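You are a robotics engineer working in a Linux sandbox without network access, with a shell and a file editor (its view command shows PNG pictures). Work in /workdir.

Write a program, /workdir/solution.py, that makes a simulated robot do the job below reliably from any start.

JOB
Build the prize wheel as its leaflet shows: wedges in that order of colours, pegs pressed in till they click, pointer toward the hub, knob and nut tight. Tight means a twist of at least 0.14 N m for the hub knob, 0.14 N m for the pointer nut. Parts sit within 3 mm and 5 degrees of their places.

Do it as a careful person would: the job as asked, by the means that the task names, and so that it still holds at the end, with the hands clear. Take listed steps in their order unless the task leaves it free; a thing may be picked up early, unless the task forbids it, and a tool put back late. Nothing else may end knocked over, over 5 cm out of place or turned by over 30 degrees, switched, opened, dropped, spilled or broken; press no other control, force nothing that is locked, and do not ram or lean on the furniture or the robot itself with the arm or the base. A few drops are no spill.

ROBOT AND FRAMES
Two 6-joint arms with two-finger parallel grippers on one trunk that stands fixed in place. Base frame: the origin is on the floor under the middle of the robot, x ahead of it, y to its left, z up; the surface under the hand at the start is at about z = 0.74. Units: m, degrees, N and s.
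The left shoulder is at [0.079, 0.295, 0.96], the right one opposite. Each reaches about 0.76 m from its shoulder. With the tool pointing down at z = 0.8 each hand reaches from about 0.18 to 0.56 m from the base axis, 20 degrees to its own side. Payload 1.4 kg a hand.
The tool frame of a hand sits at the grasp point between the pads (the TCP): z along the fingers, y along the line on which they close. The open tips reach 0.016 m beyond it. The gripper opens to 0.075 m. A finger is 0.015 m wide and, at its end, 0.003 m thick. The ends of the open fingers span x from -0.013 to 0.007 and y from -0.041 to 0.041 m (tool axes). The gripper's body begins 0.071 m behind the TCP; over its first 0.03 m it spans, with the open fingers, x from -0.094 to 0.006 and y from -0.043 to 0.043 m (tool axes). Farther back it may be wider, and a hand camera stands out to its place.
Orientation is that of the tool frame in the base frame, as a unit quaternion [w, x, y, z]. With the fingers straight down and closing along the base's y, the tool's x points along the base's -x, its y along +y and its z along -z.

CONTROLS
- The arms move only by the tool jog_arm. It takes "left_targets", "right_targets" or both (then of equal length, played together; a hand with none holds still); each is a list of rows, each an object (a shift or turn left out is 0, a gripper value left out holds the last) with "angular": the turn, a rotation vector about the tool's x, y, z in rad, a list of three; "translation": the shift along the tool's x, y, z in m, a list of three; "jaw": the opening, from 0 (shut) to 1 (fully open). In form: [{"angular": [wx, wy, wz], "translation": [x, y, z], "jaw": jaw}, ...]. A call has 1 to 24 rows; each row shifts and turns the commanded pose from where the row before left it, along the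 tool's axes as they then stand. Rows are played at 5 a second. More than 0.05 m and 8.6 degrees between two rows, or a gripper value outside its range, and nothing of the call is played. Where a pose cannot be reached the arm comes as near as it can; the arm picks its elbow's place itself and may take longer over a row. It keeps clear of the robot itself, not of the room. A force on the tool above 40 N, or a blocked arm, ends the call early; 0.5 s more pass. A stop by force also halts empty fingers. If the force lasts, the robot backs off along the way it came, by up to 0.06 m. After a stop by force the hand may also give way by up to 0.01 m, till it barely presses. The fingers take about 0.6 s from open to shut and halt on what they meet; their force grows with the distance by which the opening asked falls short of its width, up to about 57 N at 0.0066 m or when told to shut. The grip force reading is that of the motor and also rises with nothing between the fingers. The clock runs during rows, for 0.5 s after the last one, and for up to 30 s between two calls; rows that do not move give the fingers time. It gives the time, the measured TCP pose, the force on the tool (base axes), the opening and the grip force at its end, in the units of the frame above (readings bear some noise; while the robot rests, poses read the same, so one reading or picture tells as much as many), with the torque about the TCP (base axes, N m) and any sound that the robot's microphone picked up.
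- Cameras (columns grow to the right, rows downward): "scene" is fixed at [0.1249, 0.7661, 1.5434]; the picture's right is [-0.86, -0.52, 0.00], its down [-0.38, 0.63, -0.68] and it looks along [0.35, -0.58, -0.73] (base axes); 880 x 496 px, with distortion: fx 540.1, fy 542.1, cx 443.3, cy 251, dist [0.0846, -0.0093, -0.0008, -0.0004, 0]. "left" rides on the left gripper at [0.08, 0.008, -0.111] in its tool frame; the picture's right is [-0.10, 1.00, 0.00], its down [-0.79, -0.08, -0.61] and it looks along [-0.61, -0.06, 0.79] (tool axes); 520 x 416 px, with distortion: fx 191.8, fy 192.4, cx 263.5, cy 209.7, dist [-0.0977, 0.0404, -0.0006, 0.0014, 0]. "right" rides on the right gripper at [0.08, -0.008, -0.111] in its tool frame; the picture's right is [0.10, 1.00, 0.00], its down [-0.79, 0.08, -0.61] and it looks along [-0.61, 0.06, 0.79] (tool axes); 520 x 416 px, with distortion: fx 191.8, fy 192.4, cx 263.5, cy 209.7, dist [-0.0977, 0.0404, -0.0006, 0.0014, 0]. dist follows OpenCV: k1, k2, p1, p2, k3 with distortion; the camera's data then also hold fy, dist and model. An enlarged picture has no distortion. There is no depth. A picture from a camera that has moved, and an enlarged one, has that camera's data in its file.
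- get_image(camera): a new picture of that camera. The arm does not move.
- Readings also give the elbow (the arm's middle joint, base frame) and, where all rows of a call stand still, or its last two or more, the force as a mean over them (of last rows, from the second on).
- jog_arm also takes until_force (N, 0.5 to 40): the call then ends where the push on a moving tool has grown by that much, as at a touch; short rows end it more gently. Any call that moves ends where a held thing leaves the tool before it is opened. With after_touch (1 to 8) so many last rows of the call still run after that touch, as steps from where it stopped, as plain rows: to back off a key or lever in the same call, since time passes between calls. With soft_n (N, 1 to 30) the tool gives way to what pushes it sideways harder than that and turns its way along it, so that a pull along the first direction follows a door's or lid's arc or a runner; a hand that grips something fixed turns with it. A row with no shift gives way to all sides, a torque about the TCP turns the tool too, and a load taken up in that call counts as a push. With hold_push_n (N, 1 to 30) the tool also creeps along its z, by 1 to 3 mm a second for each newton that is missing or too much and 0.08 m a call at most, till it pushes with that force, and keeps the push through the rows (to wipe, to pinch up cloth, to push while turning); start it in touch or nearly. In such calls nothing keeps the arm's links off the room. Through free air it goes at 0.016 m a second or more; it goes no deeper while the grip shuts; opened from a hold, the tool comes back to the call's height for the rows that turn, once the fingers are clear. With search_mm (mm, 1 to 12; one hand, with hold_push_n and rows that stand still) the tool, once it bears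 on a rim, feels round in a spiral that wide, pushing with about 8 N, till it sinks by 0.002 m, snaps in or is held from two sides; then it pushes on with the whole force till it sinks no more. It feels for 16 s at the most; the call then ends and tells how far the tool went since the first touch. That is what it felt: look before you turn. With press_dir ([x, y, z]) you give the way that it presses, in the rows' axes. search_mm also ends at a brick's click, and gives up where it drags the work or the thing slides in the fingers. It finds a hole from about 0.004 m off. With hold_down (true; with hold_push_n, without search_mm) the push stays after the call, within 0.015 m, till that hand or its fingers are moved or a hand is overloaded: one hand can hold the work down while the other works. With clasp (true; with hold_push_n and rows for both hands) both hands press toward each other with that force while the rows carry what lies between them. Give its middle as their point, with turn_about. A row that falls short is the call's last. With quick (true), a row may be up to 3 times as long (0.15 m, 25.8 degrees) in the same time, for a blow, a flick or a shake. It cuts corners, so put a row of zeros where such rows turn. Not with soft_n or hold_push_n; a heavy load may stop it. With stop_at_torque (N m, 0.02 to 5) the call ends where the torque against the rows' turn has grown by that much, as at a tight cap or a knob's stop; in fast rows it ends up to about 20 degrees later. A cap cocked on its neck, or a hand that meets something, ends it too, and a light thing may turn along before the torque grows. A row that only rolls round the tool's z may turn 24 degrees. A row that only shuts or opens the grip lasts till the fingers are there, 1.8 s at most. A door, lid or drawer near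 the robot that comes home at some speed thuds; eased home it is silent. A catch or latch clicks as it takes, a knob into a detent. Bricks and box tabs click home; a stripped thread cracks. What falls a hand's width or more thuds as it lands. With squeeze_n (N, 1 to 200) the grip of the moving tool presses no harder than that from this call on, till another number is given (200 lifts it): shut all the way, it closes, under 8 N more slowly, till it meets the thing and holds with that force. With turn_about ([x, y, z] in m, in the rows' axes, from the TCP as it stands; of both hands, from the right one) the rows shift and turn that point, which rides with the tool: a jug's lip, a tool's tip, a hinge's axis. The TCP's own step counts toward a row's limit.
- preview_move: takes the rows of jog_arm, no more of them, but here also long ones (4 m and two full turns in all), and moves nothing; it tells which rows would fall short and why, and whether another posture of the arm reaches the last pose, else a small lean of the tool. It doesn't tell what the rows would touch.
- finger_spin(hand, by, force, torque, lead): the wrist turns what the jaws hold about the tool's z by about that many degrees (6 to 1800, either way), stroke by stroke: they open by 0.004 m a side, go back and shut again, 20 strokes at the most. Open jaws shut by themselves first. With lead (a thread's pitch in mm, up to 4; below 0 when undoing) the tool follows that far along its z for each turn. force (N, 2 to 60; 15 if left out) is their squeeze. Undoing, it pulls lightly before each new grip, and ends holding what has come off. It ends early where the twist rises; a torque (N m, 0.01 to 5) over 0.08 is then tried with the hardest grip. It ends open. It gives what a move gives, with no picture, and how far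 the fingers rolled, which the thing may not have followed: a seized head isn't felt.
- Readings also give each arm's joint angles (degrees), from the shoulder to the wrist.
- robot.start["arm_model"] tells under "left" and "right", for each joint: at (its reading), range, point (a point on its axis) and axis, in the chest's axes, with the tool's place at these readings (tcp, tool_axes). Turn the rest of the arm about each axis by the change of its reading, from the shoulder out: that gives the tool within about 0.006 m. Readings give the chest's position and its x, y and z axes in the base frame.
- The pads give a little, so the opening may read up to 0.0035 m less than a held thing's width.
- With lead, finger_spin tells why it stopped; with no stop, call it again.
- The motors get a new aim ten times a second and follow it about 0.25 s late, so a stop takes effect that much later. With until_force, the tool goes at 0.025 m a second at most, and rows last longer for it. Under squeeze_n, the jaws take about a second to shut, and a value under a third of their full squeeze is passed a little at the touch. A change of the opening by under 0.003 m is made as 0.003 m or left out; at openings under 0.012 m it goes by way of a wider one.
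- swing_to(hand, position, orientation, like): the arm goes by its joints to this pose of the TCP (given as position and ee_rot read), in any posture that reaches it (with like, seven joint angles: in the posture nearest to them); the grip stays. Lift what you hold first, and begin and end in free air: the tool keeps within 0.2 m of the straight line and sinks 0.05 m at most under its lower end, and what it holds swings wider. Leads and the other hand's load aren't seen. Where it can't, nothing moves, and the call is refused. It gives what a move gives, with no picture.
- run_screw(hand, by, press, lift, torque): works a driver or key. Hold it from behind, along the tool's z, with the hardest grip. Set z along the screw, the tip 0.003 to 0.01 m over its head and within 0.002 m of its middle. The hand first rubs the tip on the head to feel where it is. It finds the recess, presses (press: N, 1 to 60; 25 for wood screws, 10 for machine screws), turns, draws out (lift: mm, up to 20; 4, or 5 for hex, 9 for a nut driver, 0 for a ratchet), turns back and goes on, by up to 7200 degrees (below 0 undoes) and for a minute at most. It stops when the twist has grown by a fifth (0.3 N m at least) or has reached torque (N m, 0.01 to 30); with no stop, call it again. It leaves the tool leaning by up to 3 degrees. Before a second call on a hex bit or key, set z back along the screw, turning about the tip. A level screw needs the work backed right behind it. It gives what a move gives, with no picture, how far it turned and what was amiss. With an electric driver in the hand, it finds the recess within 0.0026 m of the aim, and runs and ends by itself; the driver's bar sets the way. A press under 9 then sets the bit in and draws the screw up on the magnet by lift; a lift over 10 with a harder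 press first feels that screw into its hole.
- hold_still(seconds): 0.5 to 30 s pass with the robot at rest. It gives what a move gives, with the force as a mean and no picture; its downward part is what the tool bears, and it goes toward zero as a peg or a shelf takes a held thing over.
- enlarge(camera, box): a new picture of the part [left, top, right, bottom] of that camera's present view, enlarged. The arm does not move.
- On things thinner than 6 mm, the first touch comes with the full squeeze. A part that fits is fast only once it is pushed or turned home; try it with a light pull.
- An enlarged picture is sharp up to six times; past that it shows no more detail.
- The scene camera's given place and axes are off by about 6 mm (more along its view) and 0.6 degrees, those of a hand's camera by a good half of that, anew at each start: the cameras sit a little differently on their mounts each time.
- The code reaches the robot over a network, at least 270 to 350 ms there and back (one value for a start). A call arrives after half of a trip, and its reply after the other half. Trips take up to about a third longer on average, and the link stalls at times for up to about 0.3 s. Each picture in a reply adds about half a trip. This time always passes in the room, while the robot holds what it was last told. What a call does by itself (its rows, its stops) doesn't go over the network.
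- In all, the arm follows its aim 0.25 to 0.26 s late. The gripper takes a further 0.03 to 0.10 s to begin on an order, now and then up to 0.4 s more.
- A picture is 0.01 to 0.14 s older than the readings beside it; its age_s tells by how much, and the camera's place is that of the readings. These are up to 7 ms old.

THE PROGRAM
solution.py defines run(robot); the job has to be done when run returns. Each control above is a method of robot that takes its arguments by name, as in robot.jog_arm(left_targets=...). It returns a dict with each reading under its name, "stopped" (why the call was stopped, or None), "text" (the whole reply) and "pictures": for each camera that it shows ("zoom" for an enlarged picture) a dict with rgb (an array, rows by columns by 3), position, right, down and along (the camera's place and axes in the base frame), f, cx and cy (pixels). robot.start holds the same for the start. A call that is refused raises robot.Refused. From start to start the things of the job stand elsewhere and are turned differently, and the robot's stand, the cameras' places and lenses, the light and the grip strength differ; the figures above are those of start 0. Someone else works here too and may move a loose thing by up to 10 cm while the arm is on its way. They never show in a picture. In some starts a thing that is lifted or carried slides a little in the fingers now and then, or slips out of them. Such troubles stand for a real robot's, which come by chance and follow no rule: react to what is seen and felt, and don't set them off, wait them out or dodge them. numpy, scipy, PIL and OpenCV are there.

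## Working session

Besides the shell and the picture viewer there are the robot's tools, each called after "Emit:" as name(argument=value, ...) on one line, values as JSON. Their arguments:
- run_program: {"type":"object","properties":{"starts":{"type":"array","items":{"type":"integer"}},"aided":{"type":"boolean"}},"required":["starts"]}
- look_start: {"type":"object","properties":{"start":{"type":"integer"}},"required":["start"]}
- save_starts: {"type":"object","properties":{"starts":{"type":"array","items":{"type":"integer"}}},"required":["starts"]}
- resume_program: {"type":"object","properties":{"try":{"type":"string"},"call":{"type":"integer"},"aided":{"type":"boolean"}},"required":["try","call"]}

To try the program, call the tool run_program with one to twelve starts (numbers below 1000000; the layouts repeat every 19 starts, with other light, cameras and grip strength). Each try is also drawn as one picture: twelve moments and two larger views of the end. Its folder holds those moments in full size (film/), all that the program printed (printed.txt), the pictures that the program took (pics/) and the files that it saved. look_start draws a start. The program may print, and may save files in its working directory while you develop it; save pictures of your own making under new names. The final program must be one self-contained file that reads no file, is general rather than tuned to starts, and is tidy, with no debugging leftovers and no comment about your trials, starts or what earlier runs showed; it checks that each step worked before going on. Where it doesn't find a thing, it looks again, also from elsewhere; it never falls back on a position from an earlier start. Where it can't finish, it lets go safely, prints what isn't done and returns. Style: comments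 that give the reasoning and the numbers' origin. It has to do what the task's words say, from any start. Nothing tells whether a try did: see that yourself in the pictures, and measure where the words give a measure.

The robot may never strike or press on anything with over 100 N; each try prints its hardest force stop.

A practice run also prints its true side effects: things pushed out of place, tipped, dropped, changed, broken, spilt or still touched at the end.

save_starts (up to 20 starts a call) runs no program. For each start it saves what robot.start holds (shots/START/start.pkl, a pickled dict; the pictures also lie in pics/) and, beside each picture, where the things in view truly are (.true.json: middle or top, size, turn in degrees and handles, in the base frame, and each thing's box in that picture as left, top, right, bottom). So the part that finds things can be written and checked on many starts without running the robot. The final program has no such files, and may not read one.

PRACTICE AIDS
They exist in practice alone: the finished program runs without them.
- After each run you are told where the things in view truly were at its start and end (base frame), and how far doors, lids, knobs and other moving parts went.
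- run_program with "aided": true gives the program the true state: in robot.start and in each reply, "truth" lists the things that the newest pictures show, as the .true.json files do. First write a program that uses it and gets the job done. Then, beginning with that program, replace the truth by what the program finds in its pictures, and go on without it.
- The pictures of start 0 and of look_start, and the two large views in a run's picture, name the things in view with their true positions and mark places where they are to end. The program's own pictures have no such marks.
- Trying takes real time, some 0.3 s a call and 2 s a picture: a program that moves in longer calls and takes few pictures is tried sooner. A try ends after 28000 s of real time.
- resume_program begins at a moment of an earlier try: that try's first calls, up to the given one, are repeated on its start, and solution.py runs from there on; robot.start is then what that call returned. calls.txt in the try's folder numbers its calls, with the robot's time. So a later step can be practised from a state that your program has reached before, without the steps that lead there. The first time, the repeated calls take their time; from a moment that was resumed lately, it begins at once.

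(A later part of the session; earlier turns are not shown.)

Emit:
run_program(starts=[133,135,136,142,152,154,161,105,106,107,108,109], aided=true)

```text
start 133: the program ran to its end; ended at 3286 s after 1412 calls; force stops 0; side effects: none; picture: runs/056_start133/film.png
truly, at the start (base frame, m): wheel stand middle [0.615, 0.122, 0.79], turned -89.0 degrees; thrust bearing middle [0.506, 0.328, 0.746], turned -123.0 degrees; wheel disc middle [0.657, 0.385, 0.756], turned -152.0 degrees; prize wedge middle [0.662, -0.039, 0.746], turned -179.0 degrees; prize wedge middle [0.52, -0.148, 0.746], turned -115.0 degrees; prize wedge middle [0.452, 0.054, 0.746], turned -35.0 degrees; prize wedge middle [0.432, -0.082, 0.746], turned -177.0 degrees; prize wedge middle [0.641, -0.137, 0.746], turned 179.0 degrees; prize wedge middle [0.565, -0.049, 0.746], turned -171.0 degrees; hub collar middle [0.456, 0.169, 0.745], turned -123.0 degrees; pointer post middle [0.409, 0.138, 0.77], turned 172.0 degrees; pointer middle [0.471, 0.41, 0.745], turned 97.0 degrees; wheel peg middle [0.369, 0.309, 0.747], turned 176.0 degrees; wheel peg middle [0.45, 0.299, 0.747], turned 175.0 degrees; wheel peg middle [0.411, 0.507, 0.747], turned 173.0 degrees; wheel peg middle [0.481, 0.553, 0.747], turned 124.0 degrees
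truly, at the end (base frame, m): wheel stand middle [0.41, 0.105, 0.79], turned -91.0 degrees; thrust bearing middle [0.411, 0.131, 0.767], turned 173.0 degrees; wheel disc middle [0.411, 0.132, 0.789], turned -30.0 degrees; prize wedge middle [0.411, 0.077, 0.791], turned -90.0 degrees; prize wedge middle [0.458, 0.104, 0.791], turned -30.0 degrees; prize wedge middle [0.458, 0.159, 0.791], turned 30.0 degrees; prize wedge middle [0.411, 0.186, 0.791], turned 90.0 degrees; prize wedge middle [0.363, 0.159, 0.791], turned 150.0 degrees; prize wedge middle [0.363, 0.104, 0.791], turned -150.0 degrees; hub collar middle [0.41, 0.132, 0.81], turned -155.0 degrees; pointer post middle [0.409, 0.029, 0.791], turned 104.0 degrees; pointer middle [0.409, 0.049, 0.826], turned -92.0 degrees; wheel peg middle [0.357, 0.163, 0.795], turned 23.0 degrees; wheel peg middle [0.464, 0.162, 0.795], turned -29.0 degrees; wheel peg middle [0.411, 0.07, 0.795], turned -21.0 degrees; wheel peg middle [0.464, 0.1, 0.795], turned -56.0 degrees
The prize wheel is built.

start 135: the program ran to its end; ended at 3691 s after 1460 calls; force stops 0; side effects: none; picture: runs/056_start135/film.png
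truly, at the start (base frame, m): wheel stand middle [0.59, 0.069, 0.79], turned -90.0 degrees; thrust bearing middle [0.48, 0.167, 0.746], turned 168.0 degrees; wheel disc middle [0.669, 0.304, 0.756], turned -95.0 degrees; prize wedge middle [0.613, -0.101, 0.746], turned 124.0 degrees; prize wedge middle [0.386, -0.237, 0.746], turned -22.0 degrees; prize wedge middle [0.532, -0.228, 0.746], turned -74.0 degrees; prize wedge middle [0.388, -0.131, 0.746], turned -75.0 degrees; prize wedge middle [0.655, -0.215, 0.746], turned 27.0 degrees; prize wedge middle [0.448, 0.038, 0.746], turned -88.0 degrees; hub collar middle [0.401, 0.096, 0.745], turned -2.0 degrees; pointer post middle [0.423, -0.058, 0.77], turned -167.0 degrees; pointer middle [0.509, 0.362, 0.745], turned -165.0 degrees; wheel peg middle [0.446, 0.553, 0.747], turned 62.0 degrees; wheel peg middle [0.497, 0.493, 0.747], turned 109.0 degrees; wheel peg middle [0.733, 0.167, 0.747], turned -63.0 degrees; wheel peg middle [0.547, 0.299, 0.747], turned 83.0 degrees
truly, at the end (base frame, m): wheel stand middle [0.412, -0.056, 0.79], turned -89.0 degrees; thrust bearing middle [0.412, -0.029, 0.767], turned 139.0 degrees; wheel disc middle [0.412, -0.029, 0.789], turned -131.0 degrees; prize wedge middle [0.376, -0.071, 0.791], turned -131.0 degrees; prize wedge middle [0.43, -0.081, 0.791], turned -71.0 degrees; prize wedge middle [0.465, -0.039, 0.791], turned -11.0 degrees; prize wedge middle [0.447, 0.013, 0.791], turned 49.0 degrees; prize wedge middle [0.394, 0.022, 0.791], turned 109.0 degrees; prize wedge middle [0.358, -0.019, 0.791], turned 169.0 degrees; hub collar middle [0.401, 0.096, 0.745], turned -2.0 degrees; pointer post middle [0.463, -0.187, 0.77], turned -173.0 degrees; pointer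 middle [0.509, 0.362, 0.745], turned -165.0 degrees; wheel peg middle [0.391, 0.029, 0.795], turned 71.0 degrees; wheel peg middle [0.351, -0.018, 0.795], turned 137.0 degrees; wheel peg middle [0.772, 0.156, 0.747], turned 0.0 degrees; wheel peg middle [0.473, -0.041, 0.795], turned 75.0 degrees
Mishap: the orange wedge is not where it was.
Mishap: the left arm was stopped at 578 s: stopped in row 10 (left hand): the held thing left the tool; the commanded pose is now the measured one.
Mishap: the right arm was stopped at 650 s: stopped in row 6 (right hand): the held thing left the tool; the commanded pose is now the measured one.
Mishap: the fingers did not close on the peg 6.
Mishap: the peg 6 is nowhere to be seen.
Mishap: the peg 6 is not where it was.
Mishap: the peg 6 is not where it was.
Mishap: no hand can move the peg 6 as it has to.
Mishap: the peg 6 is nowhere to be seen.
Mishap: no hand can move the peg 6 as it has to.
Mishap: the peg 6 is nowhere to be seen.
Mishap: the peg 6 is not where it was.
Mishap: the peg 6 is not where it was.
Mishap: the peg 6 is not where it was.
Not done: peg 6, collar, knob, post, pointer, nut

start 136: the program ran to its end; ended at 3168 s after 1357 calls; force stops 0; side effects: none; picture: runs/056_start136/film.png
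truly, at the start (base frame, m): wheel stand middle [0.559, -0.034, 0.79], turned -89.0 degrees; thrust bearing middle [0.681, 0.072, 0.746], turned -123.0 degrees; wheel disc middle [0.559, 0.238, 0.756], turned 23.0 degrees; prize wedge middle [0.556, -0.193, 0.746], turned -171.0 degrees; prize wedge middle [0.319, -0.358, 0.746], turned 40.0 degrees; prize wedge middle [0.471, -0.286, 0.746], turned 179.0 degrees; prize wedge middle [0.328, -0.247, 0.746], turned -135.0 degrees; prize wedge middle [0.584, -0.324, 0.746], turned -154.0 degrees; prize wedge middle [0.373, -0.085, 0.746], turned -177.0 degrees; hub collar middle [0.602, 0.101, 0.745], turned 141.0 degrees; pointer post middle [0.487, -0.216, 0.77], turned 158.0 degrees; pointer middle [0.371, 0.367, 0.745], turned -90.0 degrees; wheel peg middle [0.423, 0.021, 0.747], turned -75.0 degrees; wheel peg middle [0.418, 0.208, 0.747], turned 36.0 degrees; wheel peg middle [0.455, 0.016, 0.747], turned -75.0 degrees; wheel peg middle [0.43, 0.101, 0.747], turned -147.0 degrees
truly, at the end (base frame, m): wheel stand middle [0.414, -0.069, 0.79], turned -89.0 degrees; thrust bearing middle [0.413, -0.043, 0.767], turned -180.0 degrees; wheel disc middle [0.414, -0.043, 0.789], turned -151.0 degrees; prize wedge middle [0.413, -0.097, 0.791], turned -91.0 degrees; prize wedge middle [0.461, -0.071, 0.791], turned -31.0 degrees; prize wedge middle [0.461, -0.016, 0.791], turned 29.0 degrees; prize wedge middle [0.415, 0.012, 0.791], turned 89.0 degrees; prize wedge middle [0.367, -0.015, 0.791], turned 149.0 degrees; prize wedge middle [0.366, -0.07, 0.791], turned -151.0 degrees; hub collar middle [0.414, -0.043, 0.81], turned 113.0 degrees; pointer post middle [0.415, -0.145, 0.791], turned 159.0 degrees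; pointer middle [0.415, -0.125, 0.826], turned -91.0 degrees; wheel peg middle [0.467, -0.074, 0.795], turned 30.0 degrees; wheel peg middle [0.413, -0.105, 0.795], turned -40.0 degrees; wheel peg middle [0.468, -0.012, 0.795], turned 22.0 degrees; wheel peg middle [0.36, -0.073, 0.795], turned -26.0 degrees
The prize wheel is built.

start 142: the program ran to its end; ended at 3489 s after 1464 calls; force stops 0; side effects: none; picture: runs/056_start142/film.png
truly, at the start (base frame, m): wheel stand middle [0.64, -0.081, 0.79], turned -90.0 degrees; thrust bearing middle [0.737, -0.155, 0.746], turned 175.0 degrees; wheel disc middle [0.691, 0.161, 0.756], turned 62.0 degrees; prize wedge middle [0.666, -0.261, 0.746], turned -170.0 degrees; prize wedge middle [0.474, -0.348, 0.746], turned 4.0 degrees; prize wedge middle [0.583, -0.374, 0.746], turned 165.0 degrees; prize wedge middle [0.489, -0.23, 0.746], turned 58.0 degrees; prize wedge middle [0.677, -0.386, 0.746], turned 179.0 degrees; prize wedge middle [0.581, -0.258, 0.746], turned -179.0 degrees; hub collar middle [0.408, -0.219, 0.745], turned 104.0 degrees; pointer post middle [0.437, -0.075, 0.77], turned 151.0 degrees; pointer middle [0.519, 0.091, 0.745], turned -94.0 degrees; wheel peg middle [0.424, 0.283, 0.747], turned 160.0 degrees; wheel peg middle [0.495, -0.076, 0.747], turned -67.0 degrees; wheel peg middle [0.489, 0.216, 0.747], turned 24.0 degrees; wheel peg middle [0.533, 0.176, 0.747], turned 152.0 degrees
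truly, at the end (base frame, m): wheel stand middle [0.462, -0.151, 0.79], turned -84.0 degrees; wheel disc middle [0.46, -0.125, 0.789], turned -85.0 degrees; prize wedge middle [0.465, -0.18, 0.791], turned -85.0 degrees; prize wedge middle [0.509, -0.148, 0.791], turned -25.0 degrees; prize wedge middle [0.505, -0.094, 0.791], turned 35.0 degrees; prize wedge middle [0.455, -0.071, 0.791], turned 95.0 degrees; prize wedge middle [0.41, -0.102, 0.791], turned 155.0 degrees; prize wedge middle [0.415, -0.157, 0.791], turned -145.0 degrees; hub collar middle [0.46, -0.125, 0.81], turned 123.0 degrees; pointer post middle [0.47, -0.227, 0.791], turned 154.0 degrees; pointer middle [0.468, -0.207, 0.826], turned -85.0 degrees; wheel peg middle [0.404, -0.099, 0.795], turned 57.0 degrees; wheel peg middle [0.516, -0.151, 0.795], turned 166.0 degrees; wheel peg middle [0.409, -0.161, 0.795], turned -3.0 degrees; wheel peg middle [0.454, -0.063, 0.795], turned 88.0 degrees; wheel peg middle [0.511, -0.09, 0.795], turned 135.0 degrees
The prize wheel is built.

start 152: the program ran to its end; ended at 5201 s after 2362 calls; force stops 0; side effects: none; picture: runs/056_start152/film.png
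truly, at the start (base frame, m): wheel stand middle [0.615, 0.122, 0.79], turned -89.0 degrees; thrust bearing middle [0.506, 0.328, 0.746], turned -123.0 degrees; wheel disc middle [0.657, 0.386, 0.756], turned -152.0 degrees; prize wedge middle [0.662, -0.039, 0.746], turned -179.0 degrees; prize wedge middle [0.52, -0.148, 0.746], turned -115.0 degrees; prize wedge middle [0.452, 0.054, 0.746], turned -35.0 degrees; prize wedge middle [0.432, -0.082, 0.746], turned -177.0 degrees; prize wedge middle [0.641, -0.137, 0.746], turned 179.0 degrees; prize wedge middle [0.565, -0.049, 0.746], turned -171.0 degrees; hub collar middle [0.456, 0.169, 0.745], turned -123.0 degrees; pointer post middle [0.409, 0.138, 0.77], turned 172.0 degrees; pointer middle [0.471, 0.41, 0.745], turned 97.0 degrees; wheel peg middle [0.369, 0.309, 0.747], turned 176.0 degrees; wheel peg middle [0.45, 0.299, 0.747], turned 175.0 degrees; wheel peg middle [0.41, 0.507, 0.747], turned 173.0 degrees; wheel peg middle [0.481, 0.553, 0.747], turned 124.0 degrees
truly, at the end (base frame, m): wheel stand middle [0.413, 0.105, 0.79], turned -87.0 degrees; thrust bearing middle [0.412, 0.131, 0.767], turned -138.0 degrees; wheel disc middle [0.412, 0.131, 0.789], turned 153.0 degrees; prize wedge middle [0.662, -0.039, 0.746], turned -179.0 degrees; prize wedge middle [0.364, 0.156, 0.791], turned 153.0 degrees; prize wedge middle [0.366, 0.102, 0.791], turned -147.0 degrees; prize wedge middle [0.432, -0.082, 0.746], turned -177.0 degrees; prize wedge middle [0.483, -0.021, 0.746], turned -120.0 degrees; prize wedge middle [0.565, -0.049, 0.746], turned -171.0 degrees; hub collar middle [0.479, 0.253, 0.745], turned -123.0 degrees; pointer post middle [0.525, 0.392, 0.77], turned 171.0 degrees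; pointer middle [0.471, 0.41, 0.745], turned 97.0 degrees; wheel peg middle [0.369, 0.309, 0.747], turned 176.0 degrees; wheel peg middle [0.45, 0.299, 0.747], turned 175.0 degrees; wheel peg middle [0.41, 0.507, 0.747], turned 173.0 degrees; wheel peg middle [0.481, 0.553, 0.747], turned 124.0 degrees
Not done: red wedge, orange wedge, green wedge, purple wedge, peg 1, peg 2, peg 3, peg 4, peg 5, peg 6, collar, knob, post, pointer, nut

start 154: the program ran to its end; ended at 3346 s after 1436 calls; force stops 0; side effects: none; picture: runs/056_start154/film.png
truly, at the start (base frame, m): wheel stand middle [0.59, 0.069, 0.79], turned -90.0 degrees; thrust bearing middle [0.48, 0.167, 0.746], turned 168.0 degrees; wheel disc middle [0.669, 0.304, 0.756], turned -95.0 degrees; prize wedge middle [0.613, -0.101, 0.746], turned 124.0 degrees; prize wedge middle [0.386, -0.237, 0.746], turned -22.0 degrees; prize wedge middle [0.532, -0.228, 0.746], turned -74.0 degrees; prize wedge middle [0.388, -0.131, 0.746], turned -75.0 degrees; prize wedge middle [0.655, -0.214, 0.746], turned 27.0 degrees; prize wedge middle [0.448, 0.038, 0.746], turned -88.0 degrees; hub collar middle [0.401, 0.096, 0.745], turned -2.0 degrees; pointer post middle [0.423, -0.058, 0.77], turned -167.0 degrees; pointer middle [0.509, 0.362, 0.745], turned -165.0 degrees; wheel peg middle [0.446, 0.553, 0.747], turned 62.0 degrees; wheel peg middle [0.497, 0.493, 0.747], turned 109.0 degrees; wheel peg middle [0.733, 0.168, 0.747], turned -63.0 degrees; wheel peg middle [0.547, 0.299, 0.747], turned 83.0 degrees
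truly, at the end (base frame, m): wheel stand middle [0.407, -0.057, 0.79], turned -90.0 degrees; thrust bearing middle [0.407, -0.031, 0.767], turned 147.0 degrees; wheel disc middle [0.407, -0.031, 0.789], turned -91.0 degrees; prize wedge middle [0.406, -0.086, 0.791], turned -91.0 degrees; prize wedge middle [0.454, -0.059, 0.791], turned -31.0 degrees; prize wedge middle [0.455, -0.004, 0.791], turned 29.0 degrees; prize wedge middle [0.408, 0.024, 0.791], turned 89.0 degrees; prize wedge middle [0.36, -0.002, 0.791], turned 149.0 degrees; prize wedge middle [0.359, -0.057, 0.791], turned -151.0 degrees; hub collar middle [0.407, -0.031, 0.81], turned 39.0 degrees; pointer post middle [0.406, -0.134, 0.791], turned -168.0 degrees; pointer middle [0.406, -0.113, 0.826], turned -91.0 degrees; wheel peg middle [0.354, 0.001, 0.795], turned -161.0 degrees; wheel peg middle [0.353, -0.061, 0.795], turned 172.0 degrees; wheel peg middle [0.46, -0.063, 0.795], turned -142.0 degrees; wheel peg middle [0.406, -0.093, 0.795], turned 172.0 degrees
The prize wheel is built.

start 161: the program ran to its end; ended at 3387 s after 1481 calls; force stops 0; side effects: none; picture: runs/056_start161/film.png
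truly, at the start (base frame, m): wheel stand middle [0.64, -0.081, 0.79], turned -90.0 degrees; thrust bearing middle [0.737, -0.155, 0.746], turned 175.0 degrees; wheel disc middle [0.691, 0.161, 0.756], turned 62.0 degrees; prize wedge middle [0.666, -0.26, 0.746], turned -170.0 degrees; prize wedge middle [0.474, -0.348, 0.746], turned 4.0 degrees; prize wedge middle [0.583, -0.373, 0.746], turned 165.0 degrees; prize wedge middle [0.489, -0.23, 0.746], turned 58.0 degrees; prize wedge middle [0.677, -0.386, 0.746], turned 179.0 degrees; prize wedge middle [0.581, -0.258, 0.746], turned -179.0 degrees; hub collar middle [0.408, -0.218, 0.745], turned 104.0 degrees; pointer post middle [0.437, -0.075, 0.77], turned 151.0 degrees; pointer middle [0.519, 0.091, 0.745], turned -94.0 degrees; wheel peg middle [0.424, 0.283, 0.747], turned 160.0 degrees; wheel peg middle [0.495, -0.075, 0.747], turned -67.0 degrees; wheel peg middle [0.489, 0.216, 0.747], turned 24.0 degrees; wheel peg middle [0.532, 0.177, 0.747], turned 152.0 degrees
truly, at the end (base frame, m): wheel stand middle [0.457, -0.154, 0.79], turned -85.0 degrees; wheel disc middle [0.455, -0.128, 0.789], turned -85.0 degrees; prize wedge middle [0.46, -0.182, 0.791], turned -85.0 degrees; prize wedge middle [0.505, -0.151, 0.791], turned -25.0 degrees; prize wedge middle [0.5, -0.096, 0.791], turned 35.0 degrees; prize wedge middle [0.45, -0.073, 0.791], turned 95.0 degrees; prize wedge middle [0.406, -0.105, 0.791], turned 155.0 degrees; prize wedge middle [0.41, -0.159, 0.791], turned -145.0 degrees; hub collar middle [0.455, -0.128, 0.81], turned 119.0 degrees; pointer post middle [0.464, -0.23, 0.791], turned 173.0 degrees; pointer middle [0.463, -0.21, 0.826], turned -86.0 degrees; wheel peg middle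 [0.461, -0.19, 0.795], turned 1.0 degrees; wheel peg middle [0.506, -0.092, 0.795], turned 64.0 degrees; wheel peg middle [0.404, -0.164, 0.795], turned -168.0 degrees; wheel peg middle [0.511, -0.154, 0.795], turned -102.0 degrees; wheel peg middle [0.449, -0.066, 0.795], turned 53.0 degrees
Mishap: the right arm was stopped at 148 s: stopped in row 8 (right hand): the held thing left the tool; the commanded pose is now the measured one.
Mishap: the left arm was stopped at 609 s: stopped in row 5 (left hand): the held thing left the tool; the commanded pose is now the measured one.
The prize wheel is built.

start 105: the program ran to its end; ended at 3612 s after 1603 calls; force stops 0; side effects: none; picture: runs/056_start105/film.png
truly, at the start (base frame, m): wheel stand middle [0.629, 0.036, 0.79], turned -95.0 degrees; thrust bearing middle [0.372, -0.001, 0.746], turned -28.0 degrees; wheel disc middle [0.617, 0.313, 0.756], turned -88.0 degrees; prize wedge middle [0.634, -0.192, 0.746], turned -95.0 degrees; prize wedge middle [0.406, -0.257, 0.746], turned -165.0 degrees; prize wedge middle [0.556, -0.306, 0.746], turned 18.0 degrees; prize wedge middle [0.449, -0.053, 0.746], turned -24.0 degrees; prize wedge middle [0.652, -0.285, 0.746], turned -26.0 degrees; prize wedge middle [0.448, -0.154, 0.746], turned -76.0 degrees; hub collar middle [0.519, -0.032, 0.745], turned -157.0 degrees; pointer post middle [0.502, 0.284, 0.77], turned 72.0 degrees; pointer middle [0.473, 0.454, 0.745], turned 23.0 degrees; wheel peg middle [0.435, 0.017, 0.747], turned 89.0 degrees; wheel peg middle [0.455, 0.302, 0.747], turned 23.0 degrees; wheel peg middle [0.498, 0.235, 0.747], turned 163.0 degrees; wheel peg middle [0.401, 0.404, 0.747], turned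 125.0 degrees
truly, at the end (base frame, m): wheel stand middle [0.424, 0.006, 0.79], turned -83.0 degrees; thrust bearing middle [0.421, 0.031, 0.767], turned -46.0 degrees; wheel disc middle [0.421, 0.031, 0.789], turned 38.0 degrees; prize wedge middle [0.429, -0.024, 0.791], turned -82.0 degrees; prize wedge middle [0.472, 0.009, 0.791], turned -22.0 degrees; prize wedge middle [0.464, 0.065, 0.791], turned 38.0 degrees; prize wedge middle [0.414, 0.085, 0.791], turned 98.0 degrees; prize wedge middle [0.371, 0.052, 0.791], turned 158.0 degrees; prize wedge middle [0.378, -0.003, 0.791], turned -142.0 degrees; hub collar middle [0.421, 0.031, 0.81], turned -137.0 degrees; pointer post middle [0.434, -0.07, 0.791], turned 40.0 degrees; pointer middle [0.431, -0.05, 0.826], turned -83.0 degrees; wheel peg middle [0.429, -0.03, 0.795], turned -58.0 degrees; wheel peg middle [0.478, 0.008, 0.795], turned -61.0 degrees; wheel peg middle [0.364, 0.055, 0.795], turned -146.0 degrees; wheel peg middle [0.372, -0.007, 0.795], turned -60.0 degrees
Mishap: the nut is not where it was.
Mishap: the nut is nowhere to be seen.
Mishap: the left arm was stopped at 708 s: stopped in row 5 (left hand): the held thing left the tool; the commanded pose is now the measured one.
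The prize wheel is built.

start 106: the program ran to its end; ended at 3130 s after 1400 calls; force stops 0; side effects: none; picture: runs/056_start106/film.png
truly, at the start (base frame, m): wheel stand middle [0.54, 0.019, 0.79], turned -90.0 degrees; thrust bearing middle [0.358, -0.038, 0.746], turned 42.0 degrees; wheel disc middle [0.605, 0.283, 0.756], turned -118.0 degrees; prize wedge middle [0.565, -0.156, 0.746], turned 86.0 degrees; prize wedge middle [0.368, -0.253, 0.746], turned -89.0 degrees; prize wedge middle [0.462, -0.273, 0.746], turned 87.0 degrees; prize wedge middle [0.362, -0.162, 0.746], turned 28.0 degrees; prize wedge middle [0.61, -0.287, 0.746], turned -93.0 degrees; prize wedge middle [0.471, -0.183, 0.746], turned 158.0 degrees; hub collar middle [0.38, 0.031, 0.745], turned 137.0 degrees; pointer post middle [0.629, -0.01, 0.77], turned 79.0 degrees; pointer middle [0.375, 0.458, 0.745], turned 75.0 degrees; wheel peg middle [0.432, 0.128, 0.747], turned -177.0 degrees; wheel peg middle [0.376, 0.122, 0.762], turned -78.0 degrees; wheel peg middle [0.661, 0.125, 0.747], turned -97.0 degrees; wheel peg middle [0.415, -0.05, 0.747], turned -125.0 degrees
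truly, at the end (base frame, m): wheel stand middle [0.383, -0.086, 0.79], turned -89.0 degrees; thrust bearing middle [0.382, -0.06, 0.767], turned 10.0 degrees; wheel disc middle [0.383, -0.06, 0.789], turned 91.0 degrees; prize wedge middle [0.383, -0.114, 0.791], turned -89.0 degrees; prize wedge middle [0.43, -0.086, 0.791], turned -29.0 degrees; prize wedge middle [0.43, -0.031, 0.791], turned 31.0 degrees; prize wedge middle [0.382, -0.004, 0.791], turned 91.0 degrees; prize wedge middle [0.334, -0.033, 0.791], turned 151.0 degrees; prize wedge middle [0.335, -0.087, 0.791], turned -149.0 degrees; hub collar middle [0.383, -0.06, 0.81], turned 111.0 degrees; pointer post middle [0.385, -0.162, 0.791], turned 63.0 degrees; pointer middle [0.384, -0.142, 0.826], turned -90.0 degrees; wheel peg middle [0.383, -0.122, 0.795], turned 18.0 degrees; wheel peg middle [0.436, -0.028, 0.795], turned -169.0 degrees; wheel peg middle [0.329, -0.029, 0.795], turned 14.0 degrees; wheel peg middle [0.382, 0.002, 0.795], turned 157.0 degrees
Mishap: the right arm was stopped at 807 s: stopped in row 7 (right hand): the held thing left the tool; the commanded pose is now the measured one.
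The prize wheel is built.

start 107: the program ran to its end; ended at 2929 s after 1321 calls; force stops 0; side effects: none; picture: runs/056_start107/film.png
truly, at the start (base frame, m): wheel stand middle [0.541, -0.02, 0.79], turned -84.0 degrees; thrust bearing middle [0.309, -0.269, 0.746], turned 50.0 degrees; wheel disc middle [0.514, 0.2, 0.756], turned -160.0 degrees; prize wedge middle [0.579, -0.185, 0.746], turned 44.0 degrees; prize wedge middle [0.377, -0.32, 0.746], turned 177.0 degrees; prize wedge middle [0.49, -0.346, 0.746], turned 67.0 degrees; prize wedge middle [0.41, -0.155, 0.746], turned -177.0 degrees; prize wedge middle [0.589, -0.299, 0.746], turned 179.0 degrees; prize wedge middle [0.471, -0.245, 0.746], turned 96.0 degrees; hub collar middle [0.354, -0.013, 0.745], turned -143.0 degrees; pointer middle [0.423, 0.401, 0.745], turned -18.0 degrees; wheel peg middle [0.39, 0.337, 0.747], turned 97.0 degrees; wheel peg middle [0.42, 0.256, 0.747], turned 148.0 degrees; wheel peg middle [0.321, 0.235, 0.747], turned 44.0 degrees; wheel peg middle [0.432, -0.015, 0.747], turned -129.0 degrees; wheel peg middle [0.404, -0.083, 0.747], turned -44.0 degrees
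truly, at the end (base frame, m): wheel stand middle [0.403, -0.08, 0.79], turned -81.0 degrees; wheel disc middle [0.398, -0.054, 0.789], turned -82.0 degrees; prize wedge middle [0.406, -0.108, 0.791], turned -82.0 degrees; prize wedge middle [0.449, -0.075, 0.791], turned -22.0 degrees; prize wedge middle [0.441, -0.02, 0.791], turned 38.0 degrees; prize wedge middle [0.391, 0.0, 0.791], turned 98.0 degrees; prize wedge middle [0.348, -0.034, 0.791], turned 158.0 degrees; prize wedge middle [0.355, -0.088, 0.791], turned -142.0 degrees; hub collar middle [0.399, -0.055, 0.81], turned -149.0 degrees; pointer post middle [0.415, -0.156, 0.791], turned 140.0 degrees; pointer middle [0.411, -0.136, 0.826], turned -81.0 degrees; wheel peg middle [0.407, -0.116, 0.795], turned -161.0 degrees; wheel peg middle [0.39, 0.007, 0.795], turned 65.0 degrees; wheel peg middle [0.456, -0.077, 0.795], turned -119.0 degrees; wheel peg middle [0.35, -0.093, 0.795], turned -30.0 degrees; wheel peg middle [0.447, -0.016, 0.795], turned -88.0 degrees
Mishap: the right arm was stopped at 336 s: stopped in row 5 (right hand): the held thing left the tool; the commanded pose is now the measured one.
The prize wheel is built.

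start 108: the program ran to its end; ended at 3181 s after 1411 calls; force stops 0; side effects: none; picture: runs/056_start108/film.png
truly, at the start (base frame, m): wheel stand middle [0.575, 0.033, 0.79], turned -81.0 degrees; thrust bearing middle [0.301, 0.241, 0.746], turned -14.0 degrees; wheel disc middle [0.556, 0.354, 0.756], turned 21.0 degrees; prize wedge middle [0.576, -0.137, 0.746], turned -179.0 degrees; prize wedge middle [0.327, -0.256, 0.746], turned 28.0 degrees; prize wedge middle [0.451, -0.274, 0.746], turned -77.0 degrees; prize wedge middle [0.383, -0.126, 0.746], turned 179.0 degrees; prize wedge middle [0.557, -0.255, 0.746], turned -21.0 degrees; prize wedge middle [0.474, -0.133, 0.746], turned 127.0 degrees; hub collar middle [0.391, 0.05, 0.745], turned 166.0 degrees; pointer post middle [0.406, 0.258, 0.77], turned 133.0 degrees; pointer middle [0.446, 0.145, 0.745], turned -9.0 degrees; wheel peg middle [0.396, 0.357, 0.747], turned 93.0 degrees; wheel peg middle [0.397, 0.438, 0.747], turned 133.0 degrees; wheel peg middle [0.375, 0.391, 0.747], turned 83.0 degrees; wheel peg middle [0.306, 0.161, 0.747], turned -126.0 degrees
truly, at the end (base frame, m): wheel stand middle [0.411, 0.014, 0.79], turned -80.0 degrees; wheel disc middle [0.407, 0.039, 0.789], turned 41.0 degrees; prize wedge middle [0.417, -0.014, 0.791], turned -79.0 degrees; prize wedge middle [0.458, 0.022, 0.791], turned -19.0 degrees; prize wedge middle [0.448, 0.075, 0.791], turned 41.0 degrees; prize wedge middle [0.396, 0.093, 0.791], turned 101.0 degrees; prize wedge middle [0.355, 0.057, 0.791], turned 161.0 degrees; prize wedge middle [0.365, 0.004, 0.791], turned -139.0 degrees; hub collar middle [0.406, 0.039, 0.81], turned 148.0 degrees;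 pointer post middle [0.425, -0.062, 0.791], turned 93.0 degrees; pointer middle [0.421, -0.042, 0.826], turned -80.0 degrees; wheel peg middle [0.418, -0.021, 0.795], turned 159.0 degrees; wheel peg middle [0.36, -0.001, 0.795], turned 131.0 degrees; wheel peg middle [0.465, 0.019, 0.795], turned -151.0 degrees; wheel peg middle [0.453, 0.08, 0.795], turned 150.0 degrees; wheel peg middle [0.348, 0.06, 0.795], turned 94.0 degrees
Mishap: the fingers did not close on the yellow wedge.
Mishap: the right arm was stopped at 885 s: out of reach.
Mishap: the right arm was stopped at 889 s: out of reach.
The prize wheel is built.

start 109: the program ran to its end; ended at 3332 s after 1452 calls; force stops 0; side effects: none; picture: runs/056_start109/film.png
truly, at the start (base frame, m): wheel stand middle [0.6, 0.119, 0.79], turned -88.0 degrees; thrust bearing middle [0.415, 0.029, 0.746], turned -84.0 degrees; wheel disc middle [0.639, 0.411, 0.756], turned 62.0 degrees; prize wedge middle [0.631, -0.087, 0.746], turned -150.0 degrees; prize wedge middle [0.414, -0.188, 0.746], turned 164.0 degrees; prize wedge middle [0.521, -0.178, 0.746], turned -173.0 degrees; prize wedge middle [0.438, -0.062, 0.746], turned -172.0 degrees; prize wedge middle [0.61, -0.192, 0.746], turned -80.0 degrees; prize wedge middle [0.543, -0.045, 0.746], turned -180.0 degrees; hub collar middle [0.452, 0.214, 0.745], turned -108.0 degrees; pointer post middle [0.432, 0.143, 0.77], turned -76.0 degrees; pointer middle [0.447, 0.576, 0.745], turned 93.0 degrees; wheel peg middle [0.591, 0.256, 0.747], turned -149.0 degrees; wheel peg middle [0.493, 0.152, 0.747], turned 145.0 degrees; wheel peg middle [0.469, 0.32, 0.747], turned -134.0 degrees; wheel peg middle [0.371, 0.494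, 0.747], turned 101.0 degrees
truly, at the end (base frame, m): wheel stand middle [0.407, 0.1, 0.79], turned -94.0 degrees; thrust bearing middle [0.408, 0.125, 0.767], turned -77.0 degrees; wheel disc middle [0.408, 0.126, 0.789], turned -154.0 degrees; prize wedge middle [0.404, 0.071, 0.791], turned -94.0 degrees; prize wedge middle [0.454, 0.095, 0.791], turned -34.0 degrees; prize wedge middle [0.458, 0.15, 0.791], turned 26.0 degrees; prize wedge middle [0.413, 0.181, 0.791], turned 86.0 degrees; prize wedge middle [0.363, 0.157, 0.791], turned 146.0 degrees; prize wedge middle [0.359, 0.103, 0.791], turned -155.0 degrees; hub collar middle [0.408, 0.126, 0.81], turned -141.0 degrees; pointer post middle [0.401, 0.024, 0.791], turned -119.0 degrees; pointer middle [0.402, 0.044, 0.826], turned -93.0 degrees; wheel peg middle [0.464, 0.153, 0.795], turned 127.0 degrees; wheel peg middle [0.404, 0.064, 0.795], turned 35.0 degrees; wheel peg middle [0.413, 0.188, 0.795], turned -10.0 degrees; wheel peg middle [0.357, 0.161, 0.795], turned 15.0 degrees
Mishap: the peg 3 is not where it was.
The prize wheel is built.
```

```bash
cd /workdir; grep -E "PLAN|TURN|SITE|TROUBLE" runs/056_start152/log.txt | head -60 | cut -c1-150; grep -cE "PLAN|TURN" runs/056_start152/log.txt
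```

```text
#55 SITE [408.2 126.7 0.4] ['blue wedge', 'peg 1', 'collar', 'post']
#55 PLAN collar left cost 2.96 final False tilt 0.00 width 24.00 span 24.00
#71 SITE [408.2 126.7 0.4] ['blue wedge', 'peg 1', 'post']
#71 PLAN post left cost 3.19 final False tilt 8.00 width 21.00 span 21.00
#86 SITE [408.2 126.7 0.4] ['blue wedge', 'peg 1']
#86 PLAN blue wedge left cost 3.53 final False tilt 8.00 width 66.60 span 66.60
#100 SITE [408.2 126.7 0.4] ['peg 1']
#100 PLAN peg 1 right cost 5.70 final False tilt 0.00 width 14.00 span 14.00
#118 SITE [408.2 126.7 0.4] []
#135 PLAN bearing left cost 0.01 final True tilt 0.00 width 32.00 span 32.00
#158 PLAN disc left cost 1.26 final True tilt 37.00 width 28.00 span 28.00
#181 PLAN blue wedge left cost 0.89 final True tilt 8.00 width 50.00 span 50.00
#201 PLAN yellow wedge right cost 4.22 final False tilt 8.00 width 66.60 span 66.60
#221 PLAN yellow wedge right cost 1.38 final True tilt 24.00 width 50.00 span 50.00
#244 PLAN green wedge right cost 6.04 final False tilt 37.00 width 66.60 span 66.60
#258 PLAN green wedge right cost 4.50 final False tilt 16.00 width 66.60 span 66.60
#272 PLAN green wedge right cost 4.50 final False tilt 16.00 width 66.60 span 66.60
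#287 PLAN green wedge right cost 4.50 final False tilt 16.00 width 66.60 span 66.60
#302 PLAN green wedge right cost 4.50 final False tilt 16.00 width 66.60 span 66.60
#317 PLAN green wedge right cost 4.50 final False tilt 16.00 width 66.60 span 66.60
#332 PLAN green wedge right cost 4.50 final False tilt 16.00 width 66.60 span 66.60
#347 PLAN green wedge right cost 4.50 final False tilt 16.00 width 66.60 span 66.60
#361 PLAN green wedge right cost 4.50 final False tilt 16.00 width 66.60 span 66.60
#377 PLAN green wedge right cost 4.50 final False tilt 16.00 width 66.60 span 66.60
#393 PLAN green wedge right cost 4.50 final False tilt 16.00 width 66.60 span 66.60
#409 PLAN green wedge right cost 4.50 final False tilt 16.00 width 66.60 span 66.60
#423 PLAN green wedge right cost 4.50 final False tilt 16.00 width 66.60 span 66.60
#440 PLAN green wedge right cost 4.50 final False tilt 16.00 width 66.60 span 66.60
#455 PLAN green wedge right cost 4.50 final False tilt 16.00 width 66.60 span 66.60
#471 PLAN green wedge right cost 4.50 final False tilt 16.00 width 66.60 span 66.60
#487 PLAN green wedge right cost 4.50 final False tilt 16.00 width 66.60 span 66.60
#503 PLAN green wedge right cost 4.50 final False tilt 16.00 width 66.60 span 66.60
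#518 PLAN green wedge right cost 4.50 final False tilt 16.00 width 66.60 span 66.60
#534 PLAN green wedge right cost 4.50 final False tilt 16.00 width 66.60 span 66.60
#548 PLAN green wedge right cost 4.50 final False tilt 16.00 width 66.60 span 66.60
#563 PLAN green wedge right cost 4.50 final False tilt 16.00 width 66.60 span 66.60
#578 PLAN green wedge right cost 4.50 final False tilt 16.00 width 66.60 span 66.60
#593 PLAN green wedge right cost 4.50 final False tilt 16.00 width 66.60 span 66.60
#608 PLAN green wedge right cost 4.50 final False tilt 16.00 width 66.60 span 66.60
#625 PLAN green wedge right cost 4.50 final False tilt 16.00 width 66.60 span 66.60
#641 PLAN green wedge right cost 4.50 final False tilt 16.00 width 66.60 span 66.60
#655 PLAN green wedge right cost 4.50 final False tilt 16.00 width 66.60 span 66.60
#672 PLAN green wedge right cost 4.50 final False tilt 16.00 width 66.60 span 66.60
#687 PLAN green wedge right cost 4.50 final False tilt 16.00 width 66.60 span 66.60
#702 PLAN green wedge right cost 4.50 final False tilt 16.00 width 66.60 span 66.60
#716 PLAN green wedge right cost 4.50 final False tilt 16.00 width 66.60 span 66.60
#732 PLAN green wedge right cost 4.50 final False tilt 16.00 width 66.60 span 66.60
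#747 PLAN green wedge right cost 4.50 final False tilt 16.00 width 66.60 span 66.60
#763 PLAN green wedge right cost 4.50 final False tilt 16.00 width 66.60 span 66.60
#779 PLAN green wedge right cost 4.50 final False tilt 16.00 width 66.60 span 66.60
#794 PLAN green wedge right cost 4.50 final False tilt 16.00 width 66.60 span 66.60
#810 PLAN green wedge right cost 4.50 final False tilt 16.00 width 66.60 span 66.60
#826 PLAN green wedge right cost 4.50 final False tilt 16.00 width 66.60 span 66.60
#840 PLAN green wedge right cost 4.50 final False tilt 16.00 width 66.60 span 66.60
#854 PLAN green wedge right cost 4.50 final False tilt 16.00 width 66.60 span 66.60
#871 PLAN green wedge right cost 4.50 final False tilt 16.00 width 66.60 span 66.60
#886 PLAN green wedge right cost 4.50 final False tilt 16.00 width 66.60 span 66.60
#900 PLAN green wedge right cost 4.50 final False tilt 16.00 width 66.60 span 66.60
#915 PLAN green wedge right cost 4.50 final False tilt 16.00 width 66.60 span 66.60
#930 PLAN green wedge right cost 4.50 final False tilt 16.00 width 66.60 span 66.60
148
```

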